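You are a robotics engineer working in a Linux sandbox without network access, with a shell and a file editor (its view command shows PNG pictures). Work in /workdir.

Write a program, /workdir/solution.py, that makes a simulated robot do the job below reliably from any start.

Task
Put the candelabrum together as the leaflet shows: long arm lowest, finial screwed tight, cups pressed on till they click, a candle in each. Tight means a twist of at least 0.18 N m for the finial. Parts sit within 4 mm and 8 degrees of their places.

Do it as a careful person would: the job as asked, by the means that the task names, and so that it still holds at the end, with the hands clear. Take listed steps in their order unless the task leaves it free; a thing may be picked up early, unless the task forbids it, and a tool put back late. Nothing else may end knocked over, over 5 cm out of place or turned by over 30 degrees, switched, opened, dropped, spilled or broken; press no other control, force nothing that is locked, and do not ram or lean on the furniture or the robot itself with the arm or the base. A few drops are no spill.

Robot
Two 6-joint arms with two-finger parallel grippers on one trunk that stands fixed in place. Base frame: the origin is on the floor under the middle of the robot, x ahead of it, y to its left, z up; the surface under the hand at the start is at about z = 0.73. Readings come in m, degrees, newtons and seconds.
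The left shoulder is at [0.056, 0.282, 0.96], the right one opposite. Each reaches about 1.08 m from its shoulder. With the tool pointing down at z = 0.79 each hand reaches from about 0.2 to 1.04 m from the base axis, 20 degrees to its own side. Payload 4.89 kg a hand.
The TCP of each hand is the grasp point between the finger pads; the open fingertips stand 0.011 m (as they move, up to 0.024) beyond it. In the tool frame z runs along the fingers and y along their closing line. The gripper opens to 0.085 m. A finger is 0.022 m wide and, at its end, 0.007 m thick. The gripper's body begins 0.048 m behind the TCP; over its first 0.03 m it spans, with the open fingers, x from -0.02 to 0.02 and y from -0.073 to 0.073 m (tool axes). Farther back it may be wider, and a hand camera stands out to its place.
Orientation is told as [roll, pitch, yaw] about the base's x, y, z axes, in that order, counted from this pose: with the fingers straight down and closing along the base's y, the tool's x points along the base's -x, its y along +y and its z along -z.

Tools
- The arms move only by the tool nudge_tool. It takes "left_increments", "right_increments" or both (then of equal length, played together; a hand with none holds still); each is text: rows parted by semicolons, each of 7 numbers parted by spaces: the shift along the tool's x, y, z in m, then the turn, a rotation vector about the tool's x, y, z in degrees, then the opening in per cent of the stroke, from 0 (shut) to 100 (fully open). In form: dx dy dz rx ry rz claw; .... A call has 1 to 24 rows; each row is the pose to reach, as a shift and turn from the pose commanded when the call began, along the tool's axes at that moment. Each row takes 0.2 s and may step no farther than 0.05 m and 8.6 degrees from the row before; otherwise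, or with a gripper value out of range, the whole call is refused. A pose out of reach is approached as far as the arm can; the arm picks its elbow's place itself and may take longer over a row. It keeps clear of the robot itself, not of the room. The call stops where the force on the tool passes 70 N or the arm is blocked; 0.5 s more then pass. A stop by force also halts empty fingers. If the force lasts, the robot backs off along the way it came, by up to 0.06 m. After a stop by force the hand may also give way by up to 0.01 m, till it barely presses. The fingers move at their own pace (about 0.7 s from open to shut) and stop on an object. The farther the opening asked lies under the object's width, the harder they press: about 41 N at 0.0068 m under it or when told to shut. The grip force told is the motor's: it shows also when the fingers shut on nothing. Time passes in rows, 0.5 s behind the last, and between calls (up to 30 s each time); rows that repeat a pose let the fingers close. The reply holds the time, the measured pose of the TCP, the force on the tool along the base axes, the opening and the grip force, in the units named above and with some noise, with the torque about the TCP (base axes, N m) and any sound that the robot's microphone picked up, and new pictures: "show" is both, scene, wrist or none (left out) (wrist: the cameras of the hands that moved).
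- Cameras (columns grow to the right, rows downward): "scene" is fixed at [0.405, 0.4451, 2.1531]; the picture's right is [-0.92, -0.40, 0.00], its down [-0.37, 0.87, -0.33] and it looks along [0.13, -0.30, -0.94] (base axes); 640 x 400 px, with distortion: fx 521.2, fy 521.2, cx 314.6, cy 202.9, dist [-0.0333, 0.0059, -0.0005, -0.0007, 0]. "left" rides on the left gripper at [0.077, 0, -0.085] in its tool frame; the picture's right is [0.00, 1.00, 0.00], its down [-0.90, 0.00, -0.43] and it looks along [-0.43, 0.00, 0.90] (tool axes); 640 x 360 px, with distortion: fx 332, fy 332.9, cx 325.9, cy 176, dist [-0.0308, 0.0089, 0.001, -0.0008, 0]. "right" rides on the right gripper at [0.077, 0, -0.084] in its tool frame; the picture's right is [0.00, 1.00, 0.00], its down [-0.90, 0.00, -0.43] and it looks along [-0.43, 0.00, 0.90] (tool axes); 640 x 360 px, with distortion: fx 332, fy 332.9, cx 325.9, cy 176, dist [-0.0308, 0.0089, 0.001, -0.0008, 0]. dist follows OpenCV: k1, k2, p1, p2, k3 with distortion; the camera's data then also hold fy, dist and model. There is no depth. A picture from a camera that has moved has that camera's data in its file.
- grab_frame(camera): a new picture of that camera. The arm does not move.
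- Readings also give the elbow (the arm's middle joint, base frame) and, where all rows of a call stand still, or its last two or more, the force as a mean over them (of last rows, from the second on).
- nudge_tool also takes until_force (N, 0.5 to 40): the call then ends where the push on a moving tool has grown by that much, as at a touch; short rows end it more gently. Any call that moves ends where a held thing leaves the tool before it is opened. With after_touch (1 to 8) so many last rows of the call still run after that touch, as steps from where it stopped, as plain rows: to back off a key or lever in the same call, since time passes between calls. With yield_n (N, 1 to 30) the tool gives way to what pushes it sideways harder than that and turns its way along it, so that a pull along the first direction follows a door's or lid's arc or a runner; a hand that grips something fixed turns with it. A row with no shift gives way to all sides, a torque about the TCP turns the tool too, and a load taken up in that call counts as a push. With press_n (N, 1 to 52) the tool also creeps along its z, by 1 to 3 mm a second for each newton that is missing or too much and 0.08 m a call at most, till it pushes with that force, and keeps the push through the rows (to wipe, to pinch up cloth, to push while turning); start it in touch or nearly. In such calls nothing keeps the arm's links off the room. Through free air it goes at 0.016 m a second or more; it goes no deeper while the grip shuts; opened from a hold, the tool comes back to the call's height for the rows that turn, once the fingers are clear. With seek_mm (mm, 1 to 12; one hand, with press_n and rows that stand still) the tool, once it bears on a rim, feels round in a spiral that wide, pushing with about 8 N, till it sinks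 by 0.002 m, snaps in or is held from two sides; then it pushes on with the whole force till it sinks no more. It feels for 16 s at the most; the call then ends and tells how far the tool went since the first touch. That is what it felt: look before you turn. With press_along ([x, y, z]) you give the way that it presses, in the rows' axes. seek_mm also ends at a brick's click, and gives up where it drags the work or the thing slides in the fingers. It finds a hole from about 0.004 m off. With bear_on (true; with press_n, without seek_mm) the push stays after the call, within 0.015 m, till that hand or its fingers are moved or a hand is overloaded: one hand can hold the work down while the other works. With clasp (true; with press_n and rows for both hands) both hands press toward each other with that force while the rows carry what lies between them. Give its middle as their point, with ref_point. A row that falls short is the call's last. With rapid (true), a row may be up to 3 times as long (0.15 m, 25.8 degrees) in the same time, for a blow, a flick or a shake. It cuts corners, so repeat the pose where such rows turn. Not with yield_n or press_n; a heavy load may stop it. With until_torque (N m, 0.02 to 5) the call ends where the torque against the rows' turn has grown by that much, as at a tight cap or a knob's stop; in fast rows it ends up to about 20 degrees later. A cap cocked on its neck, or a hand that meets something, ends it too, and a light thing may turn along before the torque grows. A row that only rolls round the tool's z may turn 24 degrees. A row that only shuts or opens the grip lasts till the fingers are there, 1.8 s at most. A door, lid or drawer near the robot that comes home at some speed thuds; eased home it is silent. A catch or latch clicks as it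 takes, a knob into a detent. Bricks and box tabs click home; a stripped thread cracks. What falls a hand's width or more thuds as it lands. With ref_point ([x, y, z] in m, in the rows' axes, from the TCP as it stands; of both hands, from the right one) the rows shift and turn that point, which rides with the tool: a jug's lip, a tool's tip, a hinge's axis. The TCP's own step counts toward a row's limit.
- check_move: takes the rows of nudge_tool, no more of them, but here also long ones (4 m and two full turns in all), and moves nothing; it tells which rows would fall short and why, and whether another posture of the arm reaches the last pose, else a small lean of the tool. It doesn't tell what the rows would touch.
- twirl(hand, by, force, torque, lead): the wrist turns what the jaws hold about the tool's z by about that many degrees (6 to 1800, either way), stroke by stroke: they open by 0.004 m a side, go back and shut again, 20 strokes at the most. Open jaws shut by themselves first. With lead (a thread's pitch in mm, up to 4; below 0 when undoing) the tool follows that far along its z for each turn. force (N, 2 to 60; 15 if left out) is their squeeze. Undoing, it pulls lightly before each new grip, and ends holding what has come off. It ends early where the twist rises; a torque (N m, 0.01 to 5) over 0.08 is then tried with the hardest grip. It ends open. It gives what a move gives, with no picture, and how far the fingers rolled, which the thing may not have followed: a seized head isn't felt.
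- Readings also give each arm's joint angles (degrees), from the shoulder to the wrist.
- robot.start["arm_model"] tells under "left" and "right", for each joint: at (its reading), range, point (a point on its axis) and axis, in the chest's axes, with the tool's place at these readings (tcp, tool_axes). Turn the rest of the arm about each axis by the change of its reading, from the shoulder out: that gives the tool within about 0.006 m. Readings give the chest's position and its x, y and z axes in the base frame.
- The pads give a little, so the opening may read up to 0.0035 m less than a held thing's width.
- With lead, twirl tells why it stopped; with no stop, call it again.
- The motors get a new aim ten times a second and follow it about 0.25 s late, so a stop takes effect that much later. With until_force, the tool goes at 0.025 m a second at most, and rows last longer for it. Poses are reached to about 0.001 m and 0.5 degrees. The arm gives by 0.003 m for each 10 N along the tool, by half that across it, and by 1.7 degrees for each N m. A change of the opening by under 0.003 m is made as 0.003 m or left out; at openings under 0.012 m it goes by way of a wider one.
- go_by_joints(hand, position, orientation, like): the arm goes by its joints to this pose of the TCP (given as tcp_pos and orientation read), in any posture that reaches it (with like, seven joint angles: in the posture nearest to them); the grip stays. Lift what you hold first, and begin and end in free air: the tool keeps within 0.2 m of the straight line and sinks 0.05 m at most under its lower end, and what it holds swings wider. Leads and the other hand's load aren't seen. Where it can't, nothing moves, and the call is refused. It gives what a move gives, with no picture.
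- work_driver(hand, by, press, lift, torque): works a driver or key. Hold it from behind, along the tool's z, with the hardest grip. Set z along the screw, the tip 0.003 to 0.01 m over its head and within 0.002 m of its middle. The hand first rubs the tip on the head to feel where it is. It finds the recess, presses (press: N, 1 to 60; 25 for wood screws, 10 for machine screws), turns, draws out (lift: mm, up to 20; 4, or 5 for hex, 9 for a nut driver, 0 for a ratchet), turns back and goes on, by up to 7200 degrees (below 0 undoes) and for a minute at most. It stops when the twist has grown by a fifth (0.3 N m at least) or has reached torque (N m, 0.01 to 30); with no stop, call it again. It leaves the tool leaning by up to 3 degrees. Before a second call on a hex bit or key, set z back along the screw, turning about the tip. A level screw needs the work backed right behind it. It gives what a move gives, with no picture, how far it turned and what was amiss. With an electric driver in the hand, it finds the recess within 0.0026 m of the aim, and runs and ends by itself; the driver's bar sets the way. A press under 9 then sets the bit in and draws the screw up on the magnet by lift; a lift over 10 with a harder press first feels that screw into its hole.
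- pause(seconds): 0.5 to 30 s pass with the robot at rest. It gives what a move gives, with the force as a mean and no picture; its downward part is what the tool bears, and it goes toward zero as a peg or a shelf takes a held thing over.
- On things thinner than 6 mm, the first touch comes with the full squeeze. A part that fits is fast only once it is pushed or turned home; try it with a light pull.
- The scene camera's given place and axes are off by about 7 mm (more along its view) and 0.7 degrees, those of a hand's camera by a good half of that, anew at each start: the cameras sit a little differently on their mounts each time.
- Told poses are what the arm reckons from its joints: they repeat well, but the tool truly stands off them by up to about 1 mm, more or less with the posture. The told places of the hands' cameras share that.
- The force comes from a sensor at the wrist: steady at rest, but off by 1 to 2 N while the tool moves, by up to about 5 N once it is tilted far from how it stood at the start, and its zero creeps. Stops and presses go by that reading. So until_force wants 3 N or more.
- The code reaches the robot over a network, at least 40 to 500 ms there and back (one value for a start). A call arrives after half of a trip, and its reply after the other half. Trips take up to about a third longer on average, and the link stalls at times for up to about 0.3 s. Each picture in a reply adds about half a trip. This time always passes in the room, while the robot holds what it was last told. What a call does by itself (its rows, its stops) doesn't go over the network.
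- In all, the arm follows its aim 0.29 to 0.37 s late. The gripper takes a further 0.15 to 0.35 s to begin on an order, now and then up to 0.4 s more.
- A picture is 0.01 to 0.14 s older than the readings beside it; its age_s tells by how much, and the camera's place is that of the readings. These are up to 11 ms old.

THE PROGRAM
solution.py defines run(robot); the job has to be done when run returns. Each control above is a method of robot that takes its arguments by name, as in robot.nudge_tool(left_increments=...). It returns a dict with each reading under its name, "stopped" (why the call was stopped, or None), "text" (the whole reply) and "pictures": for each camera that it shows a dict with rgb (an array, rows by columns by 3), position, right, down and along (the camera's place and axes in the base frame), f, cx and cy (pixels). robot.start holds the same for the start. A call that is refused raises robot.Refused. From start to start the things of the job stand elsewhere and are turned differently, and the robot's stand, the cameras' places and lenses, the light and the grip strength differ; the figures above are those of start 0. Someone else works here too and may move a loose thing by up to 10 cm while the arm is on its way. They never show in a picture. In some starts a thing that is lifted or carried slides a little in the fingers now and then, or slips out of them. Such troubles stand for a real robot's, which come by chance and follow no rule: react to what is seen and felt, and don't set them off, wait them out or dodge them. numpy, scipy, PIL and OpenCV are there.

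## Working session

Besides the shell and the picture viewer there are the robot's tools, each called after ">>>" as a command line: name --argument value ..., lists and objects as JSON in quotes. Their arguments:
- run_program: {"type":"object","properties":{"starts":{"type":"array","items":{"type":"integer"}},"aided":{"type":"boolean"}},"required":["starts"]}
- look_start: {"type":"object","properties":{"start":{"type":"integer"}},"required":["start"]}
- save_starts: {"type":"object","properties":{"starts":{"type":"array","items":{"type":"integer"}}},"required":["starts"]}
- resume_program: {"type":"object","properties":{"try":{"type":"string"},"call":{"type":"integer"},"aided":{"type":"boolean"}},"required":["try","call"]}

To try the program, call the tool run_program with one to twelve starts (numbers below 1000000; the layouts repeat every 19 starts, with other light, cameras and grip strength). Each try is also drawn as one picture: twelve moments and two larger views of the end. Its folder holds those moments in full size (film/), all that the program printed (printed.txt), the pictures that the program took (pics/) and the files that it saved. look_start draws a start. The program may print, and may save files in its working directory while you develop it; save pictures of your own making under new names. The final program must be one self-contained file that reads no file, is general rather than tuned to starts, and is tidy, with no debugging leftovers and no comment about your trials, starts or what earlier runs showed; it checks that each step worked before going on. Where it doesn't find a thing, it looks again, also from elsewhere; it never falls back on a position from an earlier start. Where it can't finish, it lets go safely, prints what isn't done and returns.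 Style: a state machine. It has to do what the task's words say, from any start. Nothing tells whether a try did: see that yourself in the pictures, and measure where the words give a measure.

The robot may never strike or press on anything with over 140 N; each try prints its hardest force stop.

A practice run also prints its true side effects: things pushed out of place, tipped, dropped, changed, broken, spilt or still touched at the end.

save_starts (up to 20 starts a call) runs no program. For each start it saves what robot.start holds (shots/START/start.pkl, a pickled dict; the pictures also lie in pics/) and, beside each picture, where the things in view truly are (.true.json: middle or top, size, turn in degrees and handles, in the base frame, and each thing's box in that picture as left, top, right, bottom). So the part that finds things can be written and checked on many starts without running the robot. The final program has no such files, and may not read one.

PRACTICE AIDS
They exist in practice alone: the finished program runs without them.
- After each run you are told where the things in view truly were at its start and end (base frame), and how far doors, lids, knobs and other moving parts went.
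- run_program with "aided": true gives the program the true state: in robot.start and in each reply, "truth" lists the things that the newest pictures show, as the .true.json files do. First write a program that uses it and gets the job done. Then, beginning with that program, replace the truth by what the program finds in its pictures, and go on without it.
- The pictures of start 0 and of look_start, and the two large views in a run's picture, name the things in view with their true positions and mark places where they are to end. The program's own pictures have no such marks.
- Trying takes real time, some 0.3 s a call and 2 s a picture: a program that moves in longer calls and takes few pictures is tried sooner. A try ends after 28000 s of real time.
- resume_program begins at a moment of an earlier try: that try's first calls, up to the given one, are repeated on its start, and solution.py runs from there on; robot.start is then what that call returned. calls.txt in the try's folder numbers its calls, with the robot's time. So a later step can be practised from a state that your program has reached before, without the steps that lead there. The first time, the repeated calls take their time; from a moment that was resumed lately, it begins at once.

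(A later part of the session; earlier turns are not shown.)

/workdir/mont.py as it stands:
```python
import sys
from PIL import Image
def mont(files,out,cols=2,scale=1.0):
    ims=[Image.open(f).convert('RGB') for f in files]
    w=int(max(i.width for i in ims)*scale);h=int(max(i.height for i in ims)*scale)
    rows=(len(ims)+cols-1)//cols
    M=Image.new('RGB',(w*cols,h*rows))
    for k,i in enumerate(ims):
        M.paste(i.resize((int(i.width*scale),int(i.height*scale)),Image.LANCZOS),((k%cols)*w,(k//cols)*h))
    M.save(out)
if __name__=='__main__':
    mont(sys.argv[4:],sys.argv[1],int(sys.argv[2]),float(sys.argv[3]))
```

```bash
cd /workdir; mkdir -p dev; cat > dev/base.py <<'E'
import math, pickle
import numpy as np, cv2
from scipy.spatial.transform import Rotation as Rot
R0 = np.diag([-1.0, 1.0, -1.0])
def rpy(r,p,y): return Rot.from_euler('xyz',[r,p,y],degrees=True).as_matrix()@R0
def unit(v):
    v=np.asarray(v,float); return v/np.linalg.norm(v)
def frame(z,x):
    z=unit(z); x=np.asarray(x,float); x=unit(x-z*(x@z)); return np.column_stack([x,np.cross(z,x),z])
class Bot:
    def __init__(s,robot):
        s.r=robot; s.last=robot.start; s.n=0
        s.grip={h:min(100,robot.start[h+'_grip_width']/0.085*100) for h in('left','right')}
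        s.log=[]
    def pose(s,h): return np.array(s.last[h+'_tcp_pos']),rpy(*s.last[h+'_orientation'])
    def call(s,name,**k):
        o=getattr(s.r,name)(**k)
        if 'clock' in o: s.last={**s.last,**o}
        return o
    def move(s,h,p=None,R=None,g=None,step=0.045,rstep=8.0,show='none',hold=1,**k):
        p0,Ra=s.pose(h)
        p=p0 if p is None else np.asarray(p,float); R=Ra if R is None else R
        if g is not None: s.grip[h]=g
        d=Ra.T@(p-p0); rv=Rot.from_matrix(Ra.T@R).as_rotvec(degrees=True)
        n=max(1,int(math.ceil(max(np.linalg.norm(d)/step,np.linalg.norm(rv)/rstep))))
        m=min(n,24-hold)
        rows=[np.r_[d*i/n,rv*i/n,s.grip[h]] for i in range(1,m+1)]
        if m==n: rows+=[rows[-1]]*hold
        o=s.call('nudge_tool',**{h+'_increments':';'.join(' '.join('%.5f'%v for v in r) for r in rows)},show=show if m==n else 'none',**k)
        if m<n and not o['stopped']: return s.move(h,p,R,g,step,rstep,show,hold,**k)
        if o['stopped']: print('stopped',o['stopped'])
        return o
    def snap(s,cam,tag=''):
        o=s.r.grab_frame(camera=cam); p=o['pictures'][cam]
        pickle.dump((p,o.get('truth'),{k:v for k,v in s.last.items() if k not in('pictures','truth')}),open(f'snap_{tag}.pkl','wb'))
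        cv2.imwrite(f'snap_{tag}.png',p['rgb'][...,::-1]); return o
    def look(s,h,target,along,dist,xdir,tag):
        """camera looks at target along 'along'; xdir = side of the tool's x"""
        Rc=frame(along,xdir)
        a=math.atan2(0.43,0.9)
        R=Rc@Rot.from_rotvec([0,a,0]).as_matrix()
        cam=np.asarray(target)-unit(along)*dist
        p=cam-R@np.array([0.077,0,-0.085])
        o=s.move(h,p,R)
        print(tag,p.round(3),s.pose(h)[0],s.last[h+'_orientation'],s.last[h+'_joint angles'])
        return s.snap(h,tag)
def things(o,name): return [t for t in o['truth'] if t['name']==name] if isinstance(o['truth'],list) else [t for t in o['truth']['things'] if t['name']==name]
E
cat > dev/e1.py <<'E'
def run(robot):
    b=Bot(robot)
    print(type(robot.start['truth']), robot.start['truth'])
    print([a for a in dir(robot) if not a.startswith('_')])
    F=np.array([0.65,-0.061,0.73])
    b.move('left',[0.5,0.35,1.05])
    # leaflet
    b.move('right',[0.7,-0.06,1.05])
    b.look('right',[0.95,-0.06,0.82],[0.8,0,-0.6],0.33,[-1,0,-1],'leaf')
    b.look('right',[0.97,0.03,0.86],[0.8,0,-0.6],0.2,[-1,0,-1],'leaf2')
    b.look('right',[0.97,-0.13,0.86],[0.8,0,-0.6],0.2,[-1,0,-1],'leaf3')
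    b.move('right',[0.7,-0.06,1.05],rpy(0,0,0))
    b.look('right',F+[0,0,0.09],[0,0,-1],0.15,[-1,0,0],'foot_top')
    b.look('right',F+[0,0,0.08],[0.43,0,-0.9],0.17,[-1,0,0],'foot_obl')
    b.move('right',[0.6,-0.2,1.0],rpy(0,0,0))
    b.look('right',[0.745,-0.228,0.744],[0.43,0,-0.9],0.15,[-1,0,0],'cup')
    b.move('right',[0.6,-0.2,1.0],rpy(0,0,0))
    b.look('right',[0.577,-0.35,0.751],[0.43,0,-0.9],0.22,[-1,0,0],'finial')
    b.move('right',[0.6,-0.3,1.05],rpy(0,0,0))
    b.look('left',[0.64,0.194,0.76],[0.43,0,-0.9],0.18,[-1,0,0],'long')
    b.look('left',[0.565,0.195,0.76],[0.43,0,-0.9],0.17,[-1,0,0],'short')
    b.look('left',[0.48,0.195,0.75],[0.43,0,-0.9],0.15,[-1,0,0],'pan')
    b.move('left',[0.5,0.2,0.95])
    b.look('left',[0.6,0.195,0.76],[0.85,0,-0.5],0.25,[-1,0,-1],'arms_side')
E
cat dev/base.py dev/e1.py > solution.py
```

```text
(no output)
```

>>> run_program --starts '[3]' --aided true

```text
start 3: the program ran to its end; ended at 39 s after 29 calls; force stops 0; side effects: none; picture: runs/003_start3/film.png
truly, at the start (base frame, m): candelabrum foot middle [0.65, -0.061, 0.785], turned -105.0 degrees; long arm middle [0.64, 0.194, 0.761], turned -91.0 degrees; short arm middle [0.565, 0.195, 0.766], turned -91.0 degrees; drip pan middle [0.482, 0.295, 0.751], turned -91.0 degrees; dinner candle middle [0.485, -0.42, 0.788], turned -90.0 degrees; drip pan middle [0.481, 0.229, 0.751], turned -91.0 degrees; dinner candle middle [0.542, -0.42, 0.788], turned -90.0 degrees; drip pan middle [0.48, 0.163, 0.751], turned -91.0 degrees; dinner candle middle [0.599, -0.42, 0.788], turned -90.0 degrees; drip pan middle [0.479, 0.097, 0.751], turned -91.0 degrees; dinner candle middle [0.656, -0.42, 0.788], turned -90.0 degrees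; finial middle [0.577, -0.35, 0.751], turned -43.0 degrees; candle cup middle [0.465, -0.295, 0.752], turned 178.0 degrees; candle cup middle [0.501, -0.244, 0.752], turned 9.0 degrees; candle cup middle [0.745, -0.228, 0.744], turned -7.0 degrees; candle cup middle [0.792, -0.321, 0.744], turned -119.0 degrees
truly, at the end (base frame, m): candelabrum foot middle [0.65, -0.061, 0.785], turned -105.0 degrees; long arm middle [0.64, 0.194, 0.761], turned -91.0 degrees; short arm middle [0.565, 0.195, 0.766], turned -91.0 degrees; drip pan middle [0.482, 0.295, 0.751], turned -91.0 degrees; dinner candle middle [0.485, -0.42, 0.788], turned -90.0 degrees; drip pan middle [0.481, 0.229, 0.751], turned -91.0 degrees; dinner candle middle [0.542, -0.42, 0.788], turned -90.0 degrees; drip pan middle [0.48, 0.163, 0.751], turned -91.0 degrees; dinner candle middle [0.599, -0.42, 0.788], turned -90.0 degrees; drip pan middle [0.479, 0.097, 0.751], turned -91.0 degrees; dinner candle middle [0.656, -0.42, 0.788], turned -90.0 degrees; finial middle [0.577, -0.35, 0.751], turned -43.0 degrees; candle cup middle [0.465, -0.295, 0.752], turned 178.0 degrees; candle cup middle [0.501, -0.244, 0.752], turned 9.0 degrees; candle cup middle [0.745, -0.228, 0.744], turned -7.0 degrees; candle cup middle [0.792, -0.321, 0.744], turned -119.0 degrees
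], 'size': [0.045, 0.045, 0.007], 'yaw': -91.0, 'tilt': 0, 'foot_top_z': [0.748, 0.755]}, {'name': 'dinner candle', 'centre': [0.599, -0.42, 0.788], 'size': [0.021, 0.02, 0.1], 'yaw': -90.0, 'tilt': 0, 'foot_top_z': [0.738, 0.838]}, {'name': 'drip pan', 'centre': [0.479, 0.097, 0.751], 'size': [0.045, 0.045, 0.007], 'yaw': -91.0, 'tilt': 0, 'foot_top_z': [0.748, 0.755]}, {'name': 'dinner candle', 'centre': [0.656, -0.42, 0.788], 'size': [0.021, 0.02, 0.1], 'yaw': -90.0, 'tilt': 0, 'foot_top_z': [0.738, 0.838]}, {'name': 'finial', 'centre': [0.577, -0.35, 0.751], 'size': [0.028, 0.027, 0.041], 'yaw': -43.0, 'tilt': 90, 'foot_top_z': [0.738, 0.765]}, {'name': 'candle cup', 'centre': [0.465, -0.295, 0.752], 'size': [0.029, 0.028, 0.036], 'yaw': 178.0, 'tilt': 90, 'foot_top_z': [0.738, 0.766]}, {'name': 'candle cup', 'centre': [0.501, -0.244, 0.752], 'size': [0.029, 0.028, 0.036], 'yaw': 9.0, 'tilt': 90, 'foot_top_z': [0.738, 0.766]}, {'name': 'candle cup', 'centre': [0.745, -0.228, 0.744], 'size': [0.029, 0.028, 0.036], 'yaw': -7.0, 'tilt': 90, 'foot_top_z': [0.73, 0.758]}, {'name': 'candle cup', 'centre': [0.792, -0.321, 0.744], 'size': [0.029, 0.028, 0.036], 'yaw': -119.0, 'tilt': 90, 'foot_top_z': [0.73, 0.758]}]
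['Refused', 'start']
leaf [ 0.794 -0.06   0.978] [ 0.7939 -0.0598  0.9782] [0.2, -27.3, 0.0] [19.2, 36.8, 0.0, 75.9, 138.8, 98.5, 17.2]
leaf2 [0.918 0.03  0.94 ] [0.9179 0.0295 0.9412] [-0.3, -27.9, 0.3] [22.3, 63.4, 0.0, 32.2, 121.7, 100.4, 19.7]
leaf3 [ 0.918 -0.13   0.94 ] [ 0.9169 -0.13    0.9395] [0.2, -27.5, 0.0] [11.6, 50.2, 0.0, 58.1, 135.4, 95.1, 10.3]
foot_top [ 0.683 -0.061  0.86 ] [ 0.6839 -0.0603  0.86  ] [0.1, 25.7, -0.1] [16.7, 51.6, 0.0, 53.9, 80.7, 82.7, 15.3]
foot_obl [ 0.654 -0.061  0.878] [ 0.6533 -0.0614  0.8786] [0.2, -0.4, 0.0] [20.0, 33.9, 0.0, 85.5, 119.9, 90.0, 20.0]
cup [ 0.757 -0.228  0.794] [ 0.7566 -0.2285  0.7935] [-0.2, 0.3, 0.0] [4.7, 43.8, 0.0, 82.2, 125.7, 90.1, 4.7]
finial [ 0.559 -0.35   0.865] [ 0.5601 -0.35    0.864 ] [0.2, 0.0, 0.1] [-7.5, 13.6, 0.0, 119.4, 133.0, 89.8, -7.6]
long [0.639 0.194 0.837] [0.6389 0.1945 0.8366] [0.0, 0.1, 0.0] [8.8, 29.1, 0.0, 101.0, 130.0, 90.0, 8.8]
short [0.569 0.195 0.828] [0.5689 0.1954 0.8291] [-0.1, -0.1, 0.0] [9.9, 23.0, 0.0, 112.7, 135.8, 89.9, 9.9]
pan [0.492 0.195 0.8  ] [0.4922 0.1954 0.8002] [-0.1, -0.1, 0.0] [11.5, 19.2, 0.0, 125.2, 144.5, 89.9, 11.5]
arms_side [0.496 0.195 0.859] [0.4961 0.195  0.8588] [0.4, -34.0, -0.1] [16.1, 16.3, 0.0, 141.4, 190.5, 99.3, 13.4]
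```

```bash
cd /workdir; ls runs/003_start3 runs/003_start3/*/ | head -80; cat runs/003_start3/calls.txt | head -20; R=runs/003_start3; python3 mont.py v/a.png 1 2 $R/snap_leaf.png $R/snap_leaf2.png $R/snap_leaf3.png;  python3 mont.py v/b.png 2 1.5 $R/snap_{foot_top,foot_obl,cup,finial,long,short,pan,arms_side}.png
```

```text
runs/003_start3:
calls.txt
film
film.png
pics
printed.txt
snap_arms_side.pkl
snap_arms_side.png
snap_cup.pkl
snap_cup.png
snap_finial.pkl
snap_finial.png
snap_foot_obl.pkl
snap_foot_obl.png
snap_foot_top.pkl
snap_foot_top.png
snap_leaf.pkl
snap_leaf.png
snap_leaf2.pkl
snap_leaf2.png
snap_leaf3.pkl
snap_leaf3.png
snap_long.pkl
snap_long.png
snap_pan.pkl
snap_pan.png
snap_short.pkl
snap_short.png
solution.py

runs/003_start3/film/:
00_0s.png
01_7s.png
02_7s.png
03_13s.png
04_20s.png
05_20s.png
06_26s.png
07_26s.png
08_33s.png
09_38s.png
10_38s.png
11_39s.png

runs/003_start3/pics/:
000_left.json
000_left.png
000_right.json
000_right.png
000_scene.json
000_scene.png
005_right.json
005_right.png
007_right.json
007_right.png
009_right.json
009_right.png
013_right.json
013_right.png
015_right.json
015_right.png
019_right.json
019_right.png
023_right.json
023_right.png
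026_left.json
026_left.png
029_left.json
029_left.png
031_left.json
031_left.png
035_left.json
035_left.png
1 2.2 s nudge_tool
2 4.8 s nudge_tool
3 6.6 s nudge_tool
4 6.7 s grab_frame
5 8.6 s nudge_tool
6 8.8 s grab_frame
7 10.7 s nudge_tool
8 10.9 s grab_frame
9 13.4 s nudge_tool
10 15.4 s nudge_tool
11 15.5 s grab_frame
12 17.4 s nudge_tool
13 17.6 s grab_frame
14 19.7 s nudge_tool
15 21.9 s nudge_tool
16 22.0 s grab_frame
17 24.3 s nudge_tool
18 26.3 s nudge_tool
19 26.4 s grab_frame
20 28.5 s nudge_tool
```

View /workdir/v/a.png

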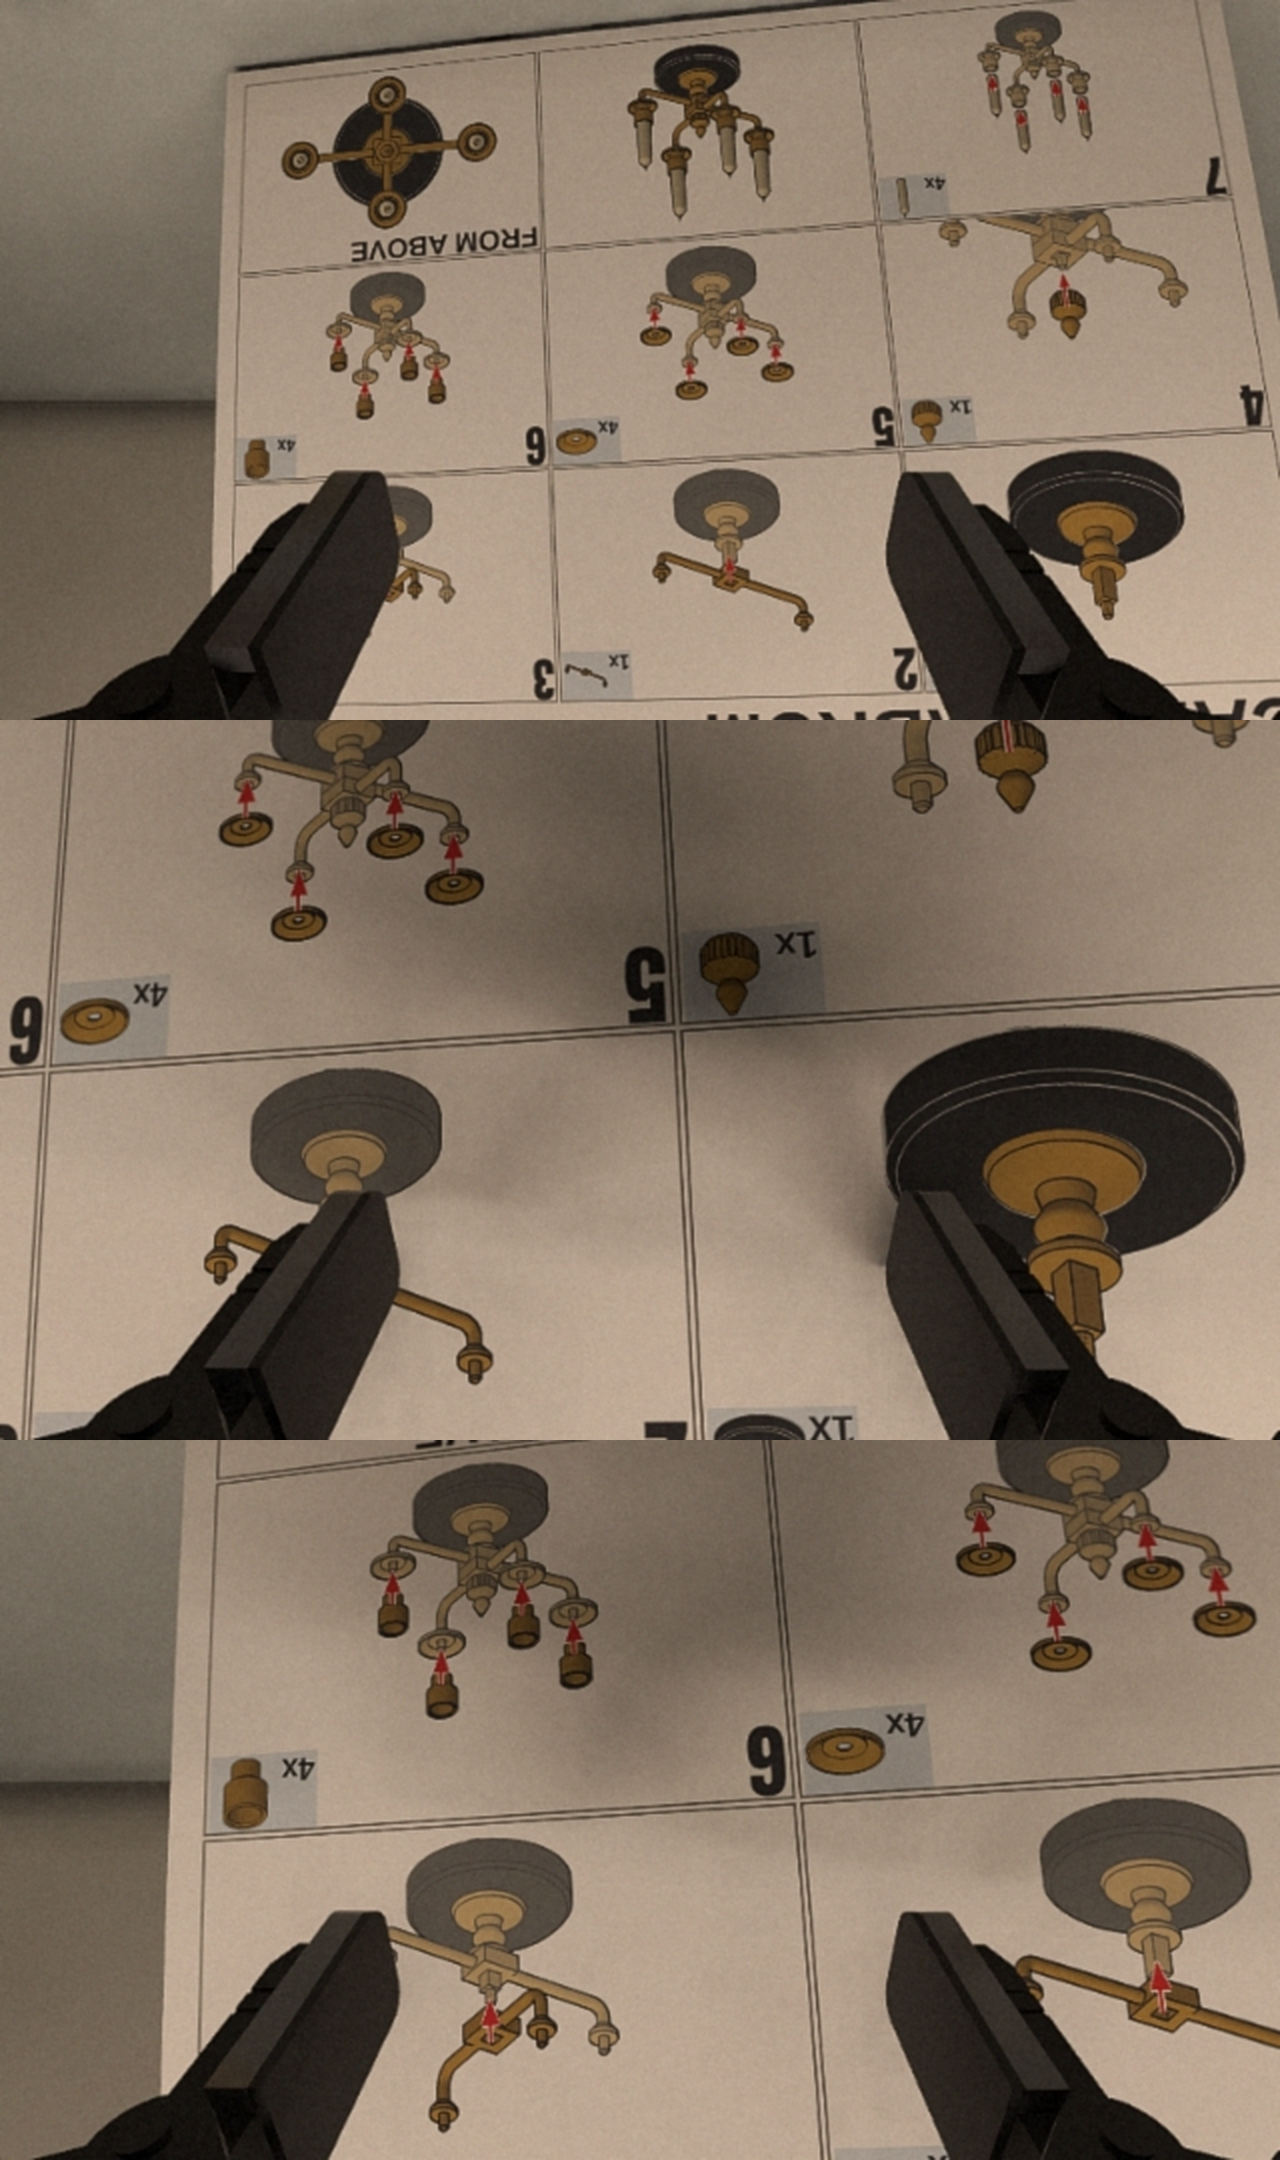

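View /workdir/v/b.png

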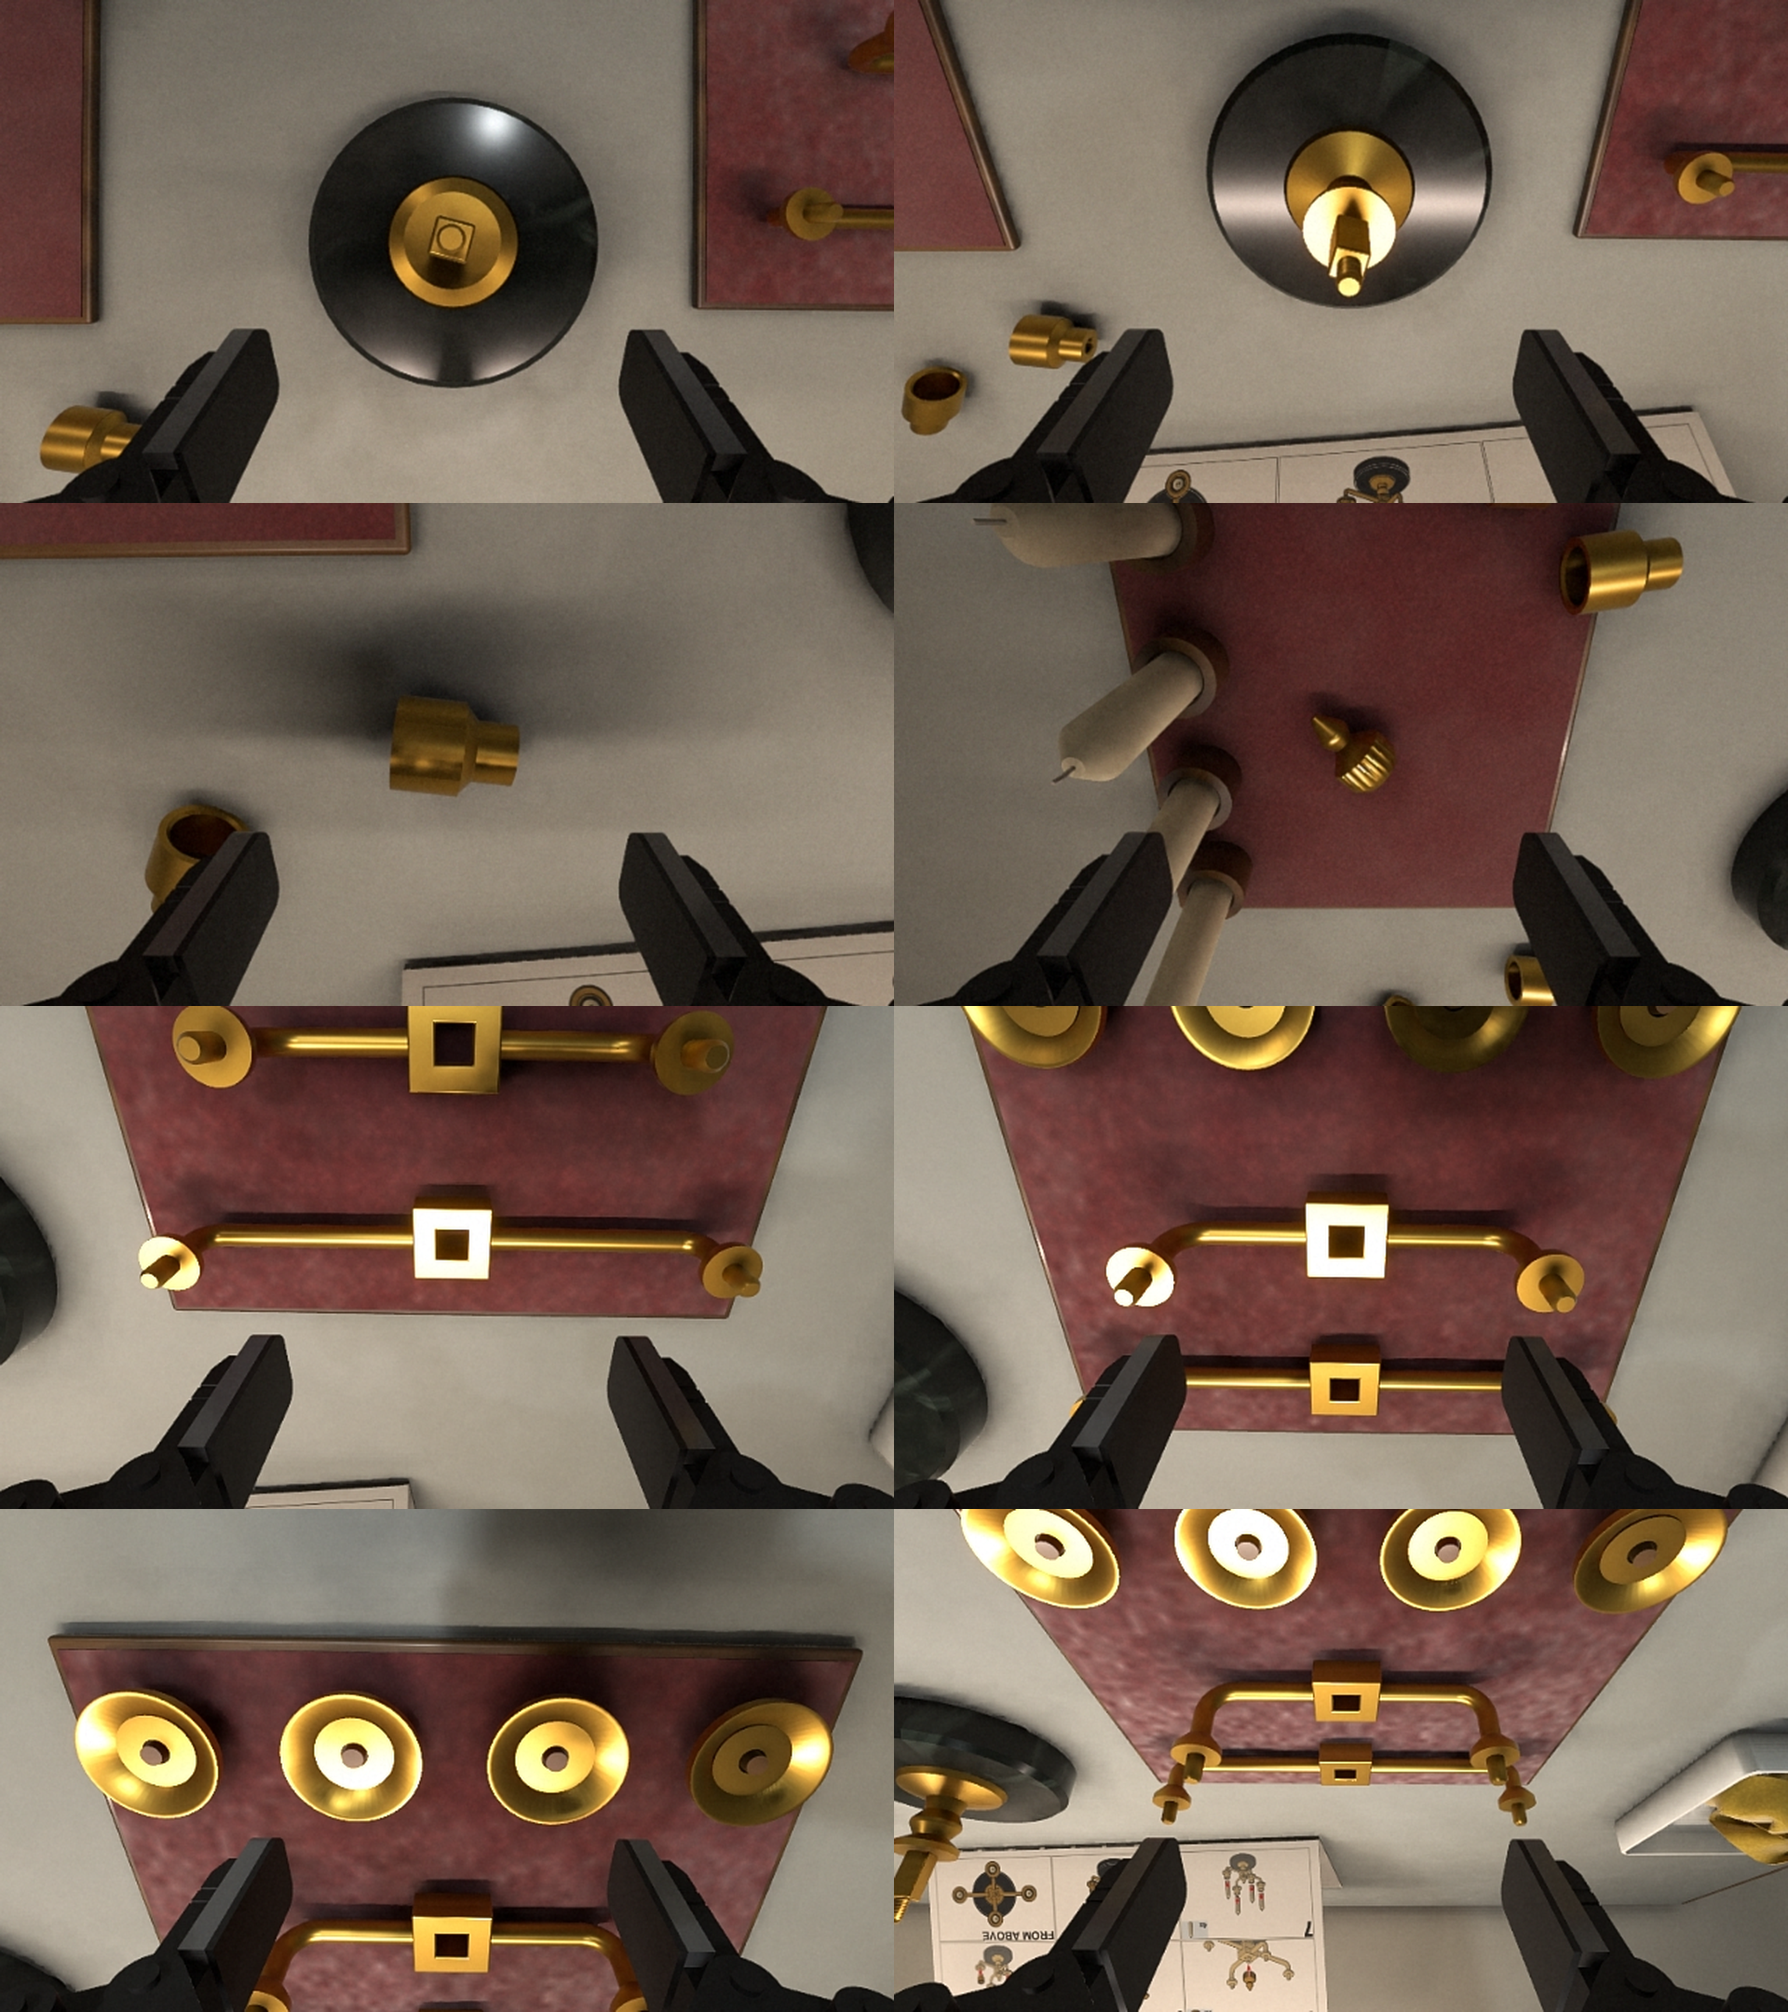

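```bash
cd /workdir; python3 -c "
import json
S=set()
for s in range(19):
    for c in ['scene','left','right']:
        for t in json.load(open(f'shots/{s}/pics/000_{c}.true.json'))['things']: S.add((t['name'],tuple(t['size'])))
print(S)
import pickle
for s in range(19):
    d=pickle.load(open(f'shots/{s}/start.pkl','rb')); p=d['pictures']; print(s,d['left_tcp_pos'],d['right_tcp_pos'],p['scene']['position'],p['left']['f'],p['left']['cx'],p['right']['f'],p['right']['cx'],d['left_orientation'])
"; python3 mont.py v/a.png 4 0.7 shots/{1,2,4,5,7,8,11,13,14,17}/pics/000_{right,left}.png
```

```text
{('drip pan', (0.045, 0.045, 0.007)), ('short arm', (0.158, 0.032, 0.056)), ('finial', (0.028, 0.027, 0.041)), ('long arm', (0.232, 0.032, 0.046)), ('dinner candle', (0.021, 0.02, 0.1)), ('candle cup', (0.029, 0.028, 0.036)), ('candelabrum foot', (0.132, 0.132, 0.11))}
0 [0.5277, 0.2725, 1.0676] [0.6177, -0.1955, 1.0241] [0.405  0.4451 2.1531] 332.0 325.9 332.0 325.9 [0.0, 0.0, 0.0]
1 [0.6573, 0.1693, 1.0427] [0.5941, -0.3097, 1.0445] [0.2706 0.1788 1.8237] 332.0 325.9 332.0 325.9 [0.0, 0.1, 0.0]
2 [0.5311, 0.181, 1.036] [0.6501, -0.4736, 1.0612] [ 0.1881 -0.2016  2.1449] 332.0 325.9 332.0 325.9 [0.1, 0.1, 0.1]
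3 [0.5511, 0.1029, 1.0534] [0.6976, -0.3911, 1.0032] [ 0.3045 -0.0563  1.7784] 332.0 325.9 332.0 325.9 [-0.1, 0.0, 0.0]
4 [0.5402, 0.1496, 1.0752] [0.6808, -0.3359, 1.0238] [0.4866 0.7029 1.4907] 332.0 325.9 332.0 325.9 [0.0, 0.1, 0.0]
5 [0.5251, 0.1962, 0.985] [0.6835, -0.4005, 1.0297] [0.51   0.2164 1.7615] 332.0 325.9 332.0 325.9 [0.0, 0.0, 0.0]
6 [0.6092, 0.2403, 1.0855] [0.6521, -0.4411, 1.0275] [ 0.2931 -0.0357  1.7413] 332.0 325.9 332.0 325.9 [0.0, 0.0, 0.0]
7 [0.7113, 0.3405, 1.0238] [0.6364, -0.183, 0.9808] [0.2241 0.1876 1.7569] 332.0 325.9 332.0 325.9 [0.0, 0.0, 0.0]
8 [0.5787, 0.1713, 1.0485] [0.6109, -0.4958, 1.042] [ 0.3964 -0.1038  1.8072] 332.0 325.9 332.0 325.9 [0.0, 0.0, 0.0]
9 [0.6696, 0.2577, 1.014] [0.6297, -0.3776, 1.0057] [ 0.4239 -0.0052  1.8217] 332.0 325.9 332.0 325.9 [0.0, 0.0, -0.1]
10 [0.541, 0.1468, 1.0373] [0.5787, -0.4037, 1.0138] [ 0.2784 -0.0946  1.8069] 332.0 325.9 332.0 325.9 [0.0, -0.1, 0.0]
11 [0.5333, 0.1725, 1.0688] [0.6455, -0.248, 1.0577] [0.41   0.3415 2.1259] 332.0 325.9 332.0 325.9 [0.0, 0.0, 0.0]
12 [0.5762, 0.1989, 0.98] [0.6392, -0.411, 0.995] [ 0.4421 -0.1548  1.7761] 332.0 325.9 332.0 325.9 [0.0, 0.0, -0.1]
13 [0.5927, 0.1104, 1.0012] [0.6102, -0.4335, 1.0719] [ 0.305  -0.2147  1.7992] 332.0 325.9 332.0 325.9 [0.0, 0.0, 0.0]
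14 [0.6637, 0.11, 0.9947] [0.687, -0.3882, 1.0377] [ 0.4458 -0.19    1.7646] 332.0 325.9 332.0 325.9 [0.0, 0.0, 0.0]
15 [0.6527, 0.2288, 0.9987] [0.5304, -0.1813, 1.0785] [ 0.3015 -0.0298  1.8023] 332.0 325.9 332.0 325.9 [0.0, 0.0, 0.0]
16 [0.5033, 0.2472, 1.0741] [0.661, -0.2163, 1.0036] [0.3921 0.3218 2.1491] 332.0 325.9 332.0 325.9 [0.0, 0.0, 0.0]
17 [0.6105, 0.1019, 0.9801] [0.5767, -0.407, 1.0665] [ 0.2309 -0.0707  2.1897] 332.0 325.9 332.0 325.9 [0.0, 0.1, 0.0]
18 [0.5526, 0.0928, 1.0628] [0.5256, -0.3358, 1.0031] [ 0.2571 -0.0523  1.7695] 332.0 325.9 332.0 325.9 [0.0, 0.0, 0.0]
```

View /workdir/v/a.png

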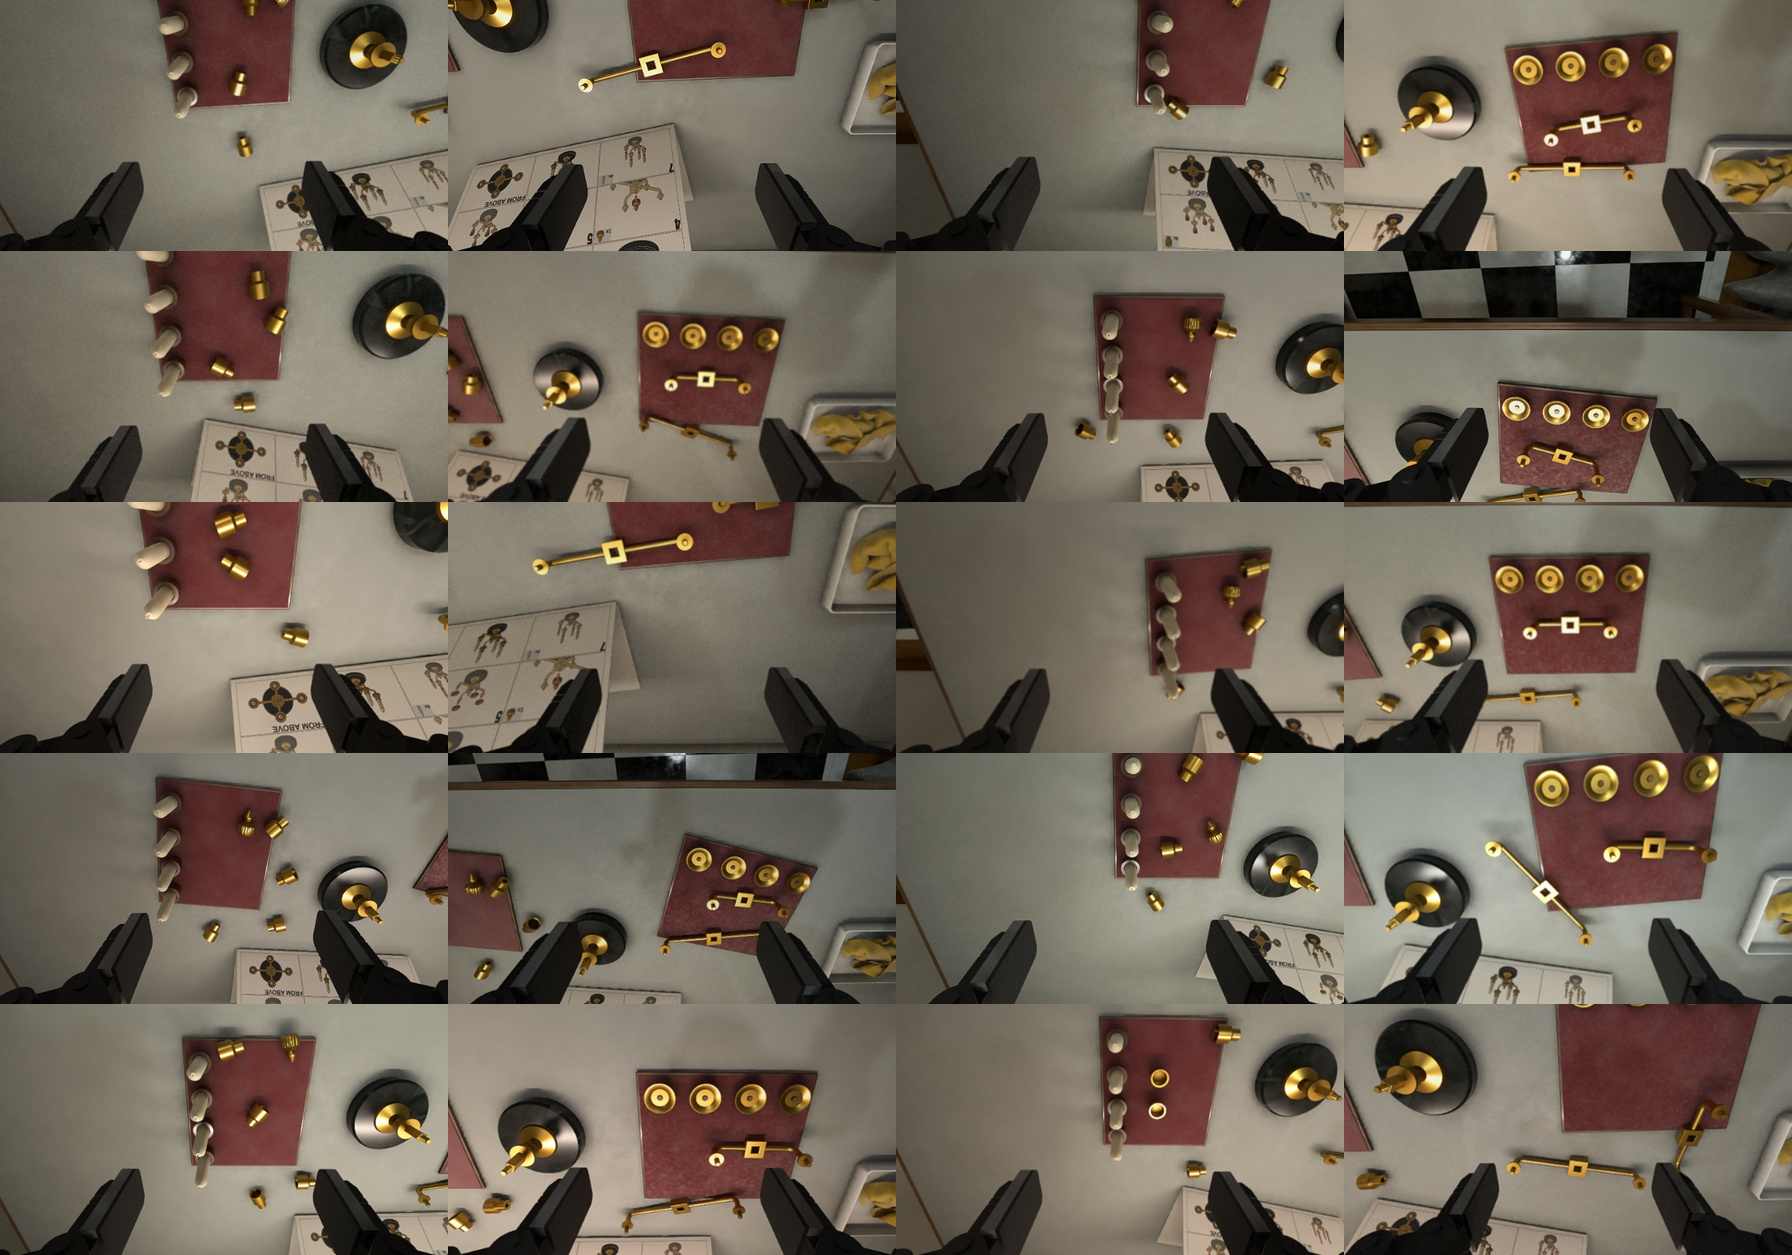

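View /workdir/runs/003_start3/film.png

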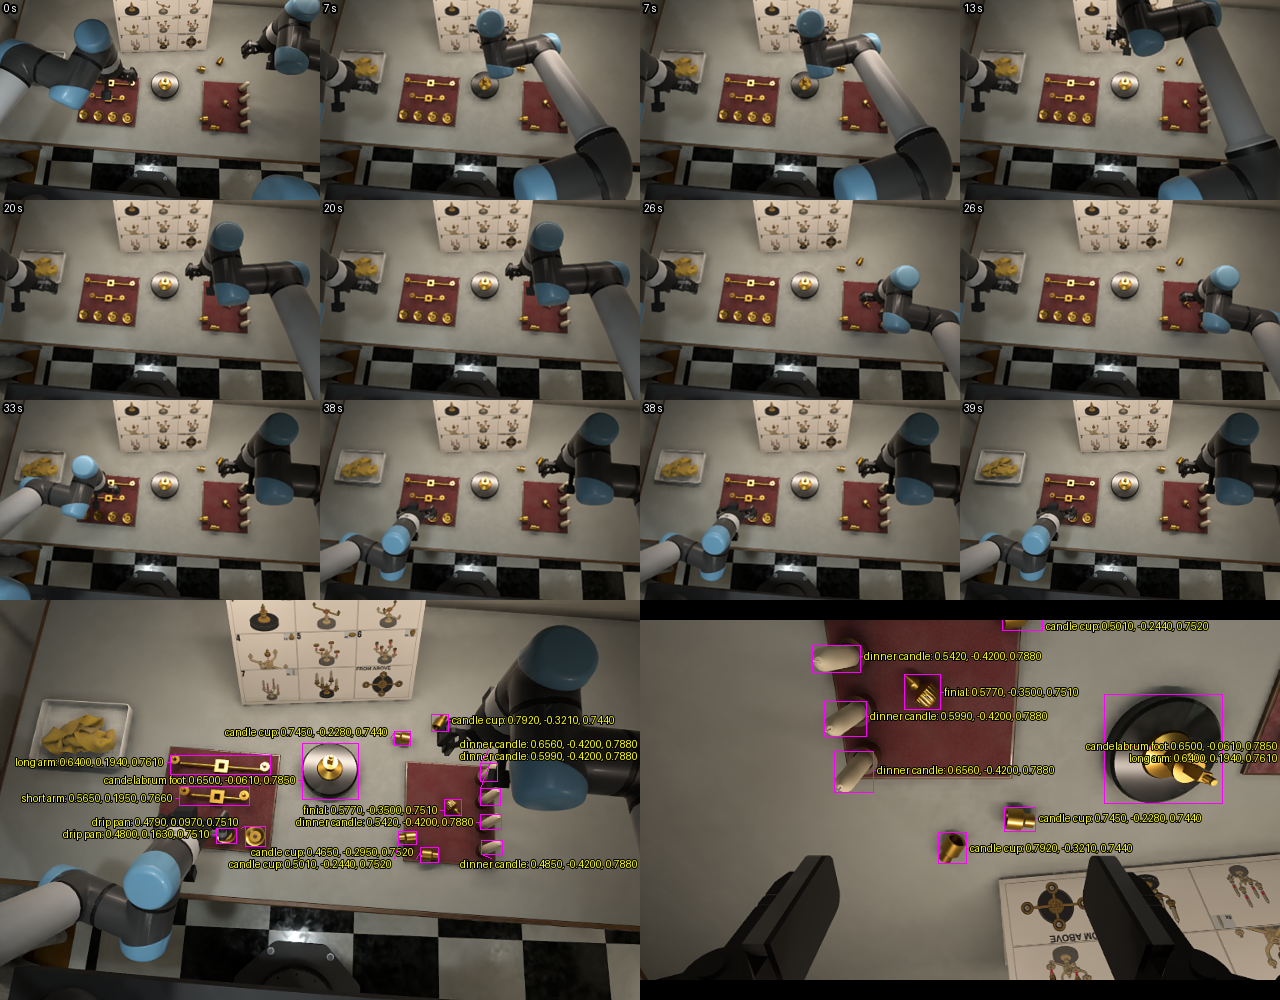

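```bash
cd /workdir; cat > dev/e2.py <<'E'
def run(robot):
    b=Bot(robot)
    F=np.array([0.65,-0.061,0.73])
    def al(az,el): # direction of view: azimuth, angle from straight down
        az,el=np.radians([az,el]); return np.array([np.cos(az)*np.sin(el),np.sin(az)*np.sin(el),-np.cos(el)])
    def lk(h,t,az,el,d,tag):
        b.look(h,t,al(az,el),d,[-np.cos(np.radians(az)),-np.sin(np.radians(az)),-np.tan(np.radians(el))],tag)
    b.move('left',[0.5,0.4,1.05])
    b.move('right',[0.65,-0.06,1.0])
    i=0
    for az,el,d in [(0,25,0.2),(60,25,0.2),(120,25,0.2),(90,55,0.19),(45,55,0.19),(0,55,0.19),(-60,25,0.2),(-120,25,0.2),(-30,5,0.25)]:
        lk('right',F+[0,0,0.06],az,el,d,f'foot{i}'); i+=1
    b.move('right',[0.6,-0.15,1.0],rpy(0,0,0))
    for g in (100,55,35,25,0):
        b.move('right',[0.62,-0.58,0.95],g=g,hold=5); print(g,b.last['right_grip_width']); b.snap('right',f'fing{g}')
    b.move('right',[0.6,-0.3,1.0],g=100)
    for k,(az,el,d) in enumerate([(0,25,0.13),(-80,25,0.13),(80,25,0.13)]):
        lk('right',[0.745,-0.228,0.744],az,el,d+0.01,f'cup{k}')
    b.move('right',[0.6,-0.3,1.0],rpy(0,0,0))
    lk('right',[0.577,-0.35,0.751],-45,25,0.2,'fin0')
    lk('right',[0.57,-0.42,0.79],-90,50,0.24,'cand0')
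    lk('right',[0.57,-0.42,0.79],-90,20,0.24,'cand1')
    b.move('right',[0.6,-0.4,1.05],rpy(0,0,0))
    b.move('left',[0.65,-0.06,1.0])
    for az,el,d in [(0,25,0.2),(-90,25,0.2),(90,25,0.2),(-90,55,0.19)]:
        lk('left',F+[0,0,0.06],az,el,d,f'lfoot{i}'); i+=1
    b.move('left',[0.6,0.2,1.0],rpy(0,0,0))
    for k,(az,el,d) in enumerate([(0,25,0.2),(0,58,0.2),(-50,40,0.2),(50,40,0.2),(0,0,0.22)]):
        lk('left',[0.6,0.195,0.76],az,el,d,f'arm{k}')
    b.move('left',[0.6,0.2,1.0],rpy(0,0,0))
    for k,(az,el,d) in enumerate([(0,25,0.14),(0,58,0.17),(-90,50,0.17)]):
        lk('left',[0.48,0.13,0.75],az,el,d,f'pan{k}')
E
cat dev/base.py dev/e2.py > solution.py
```

```text
(no output)
```

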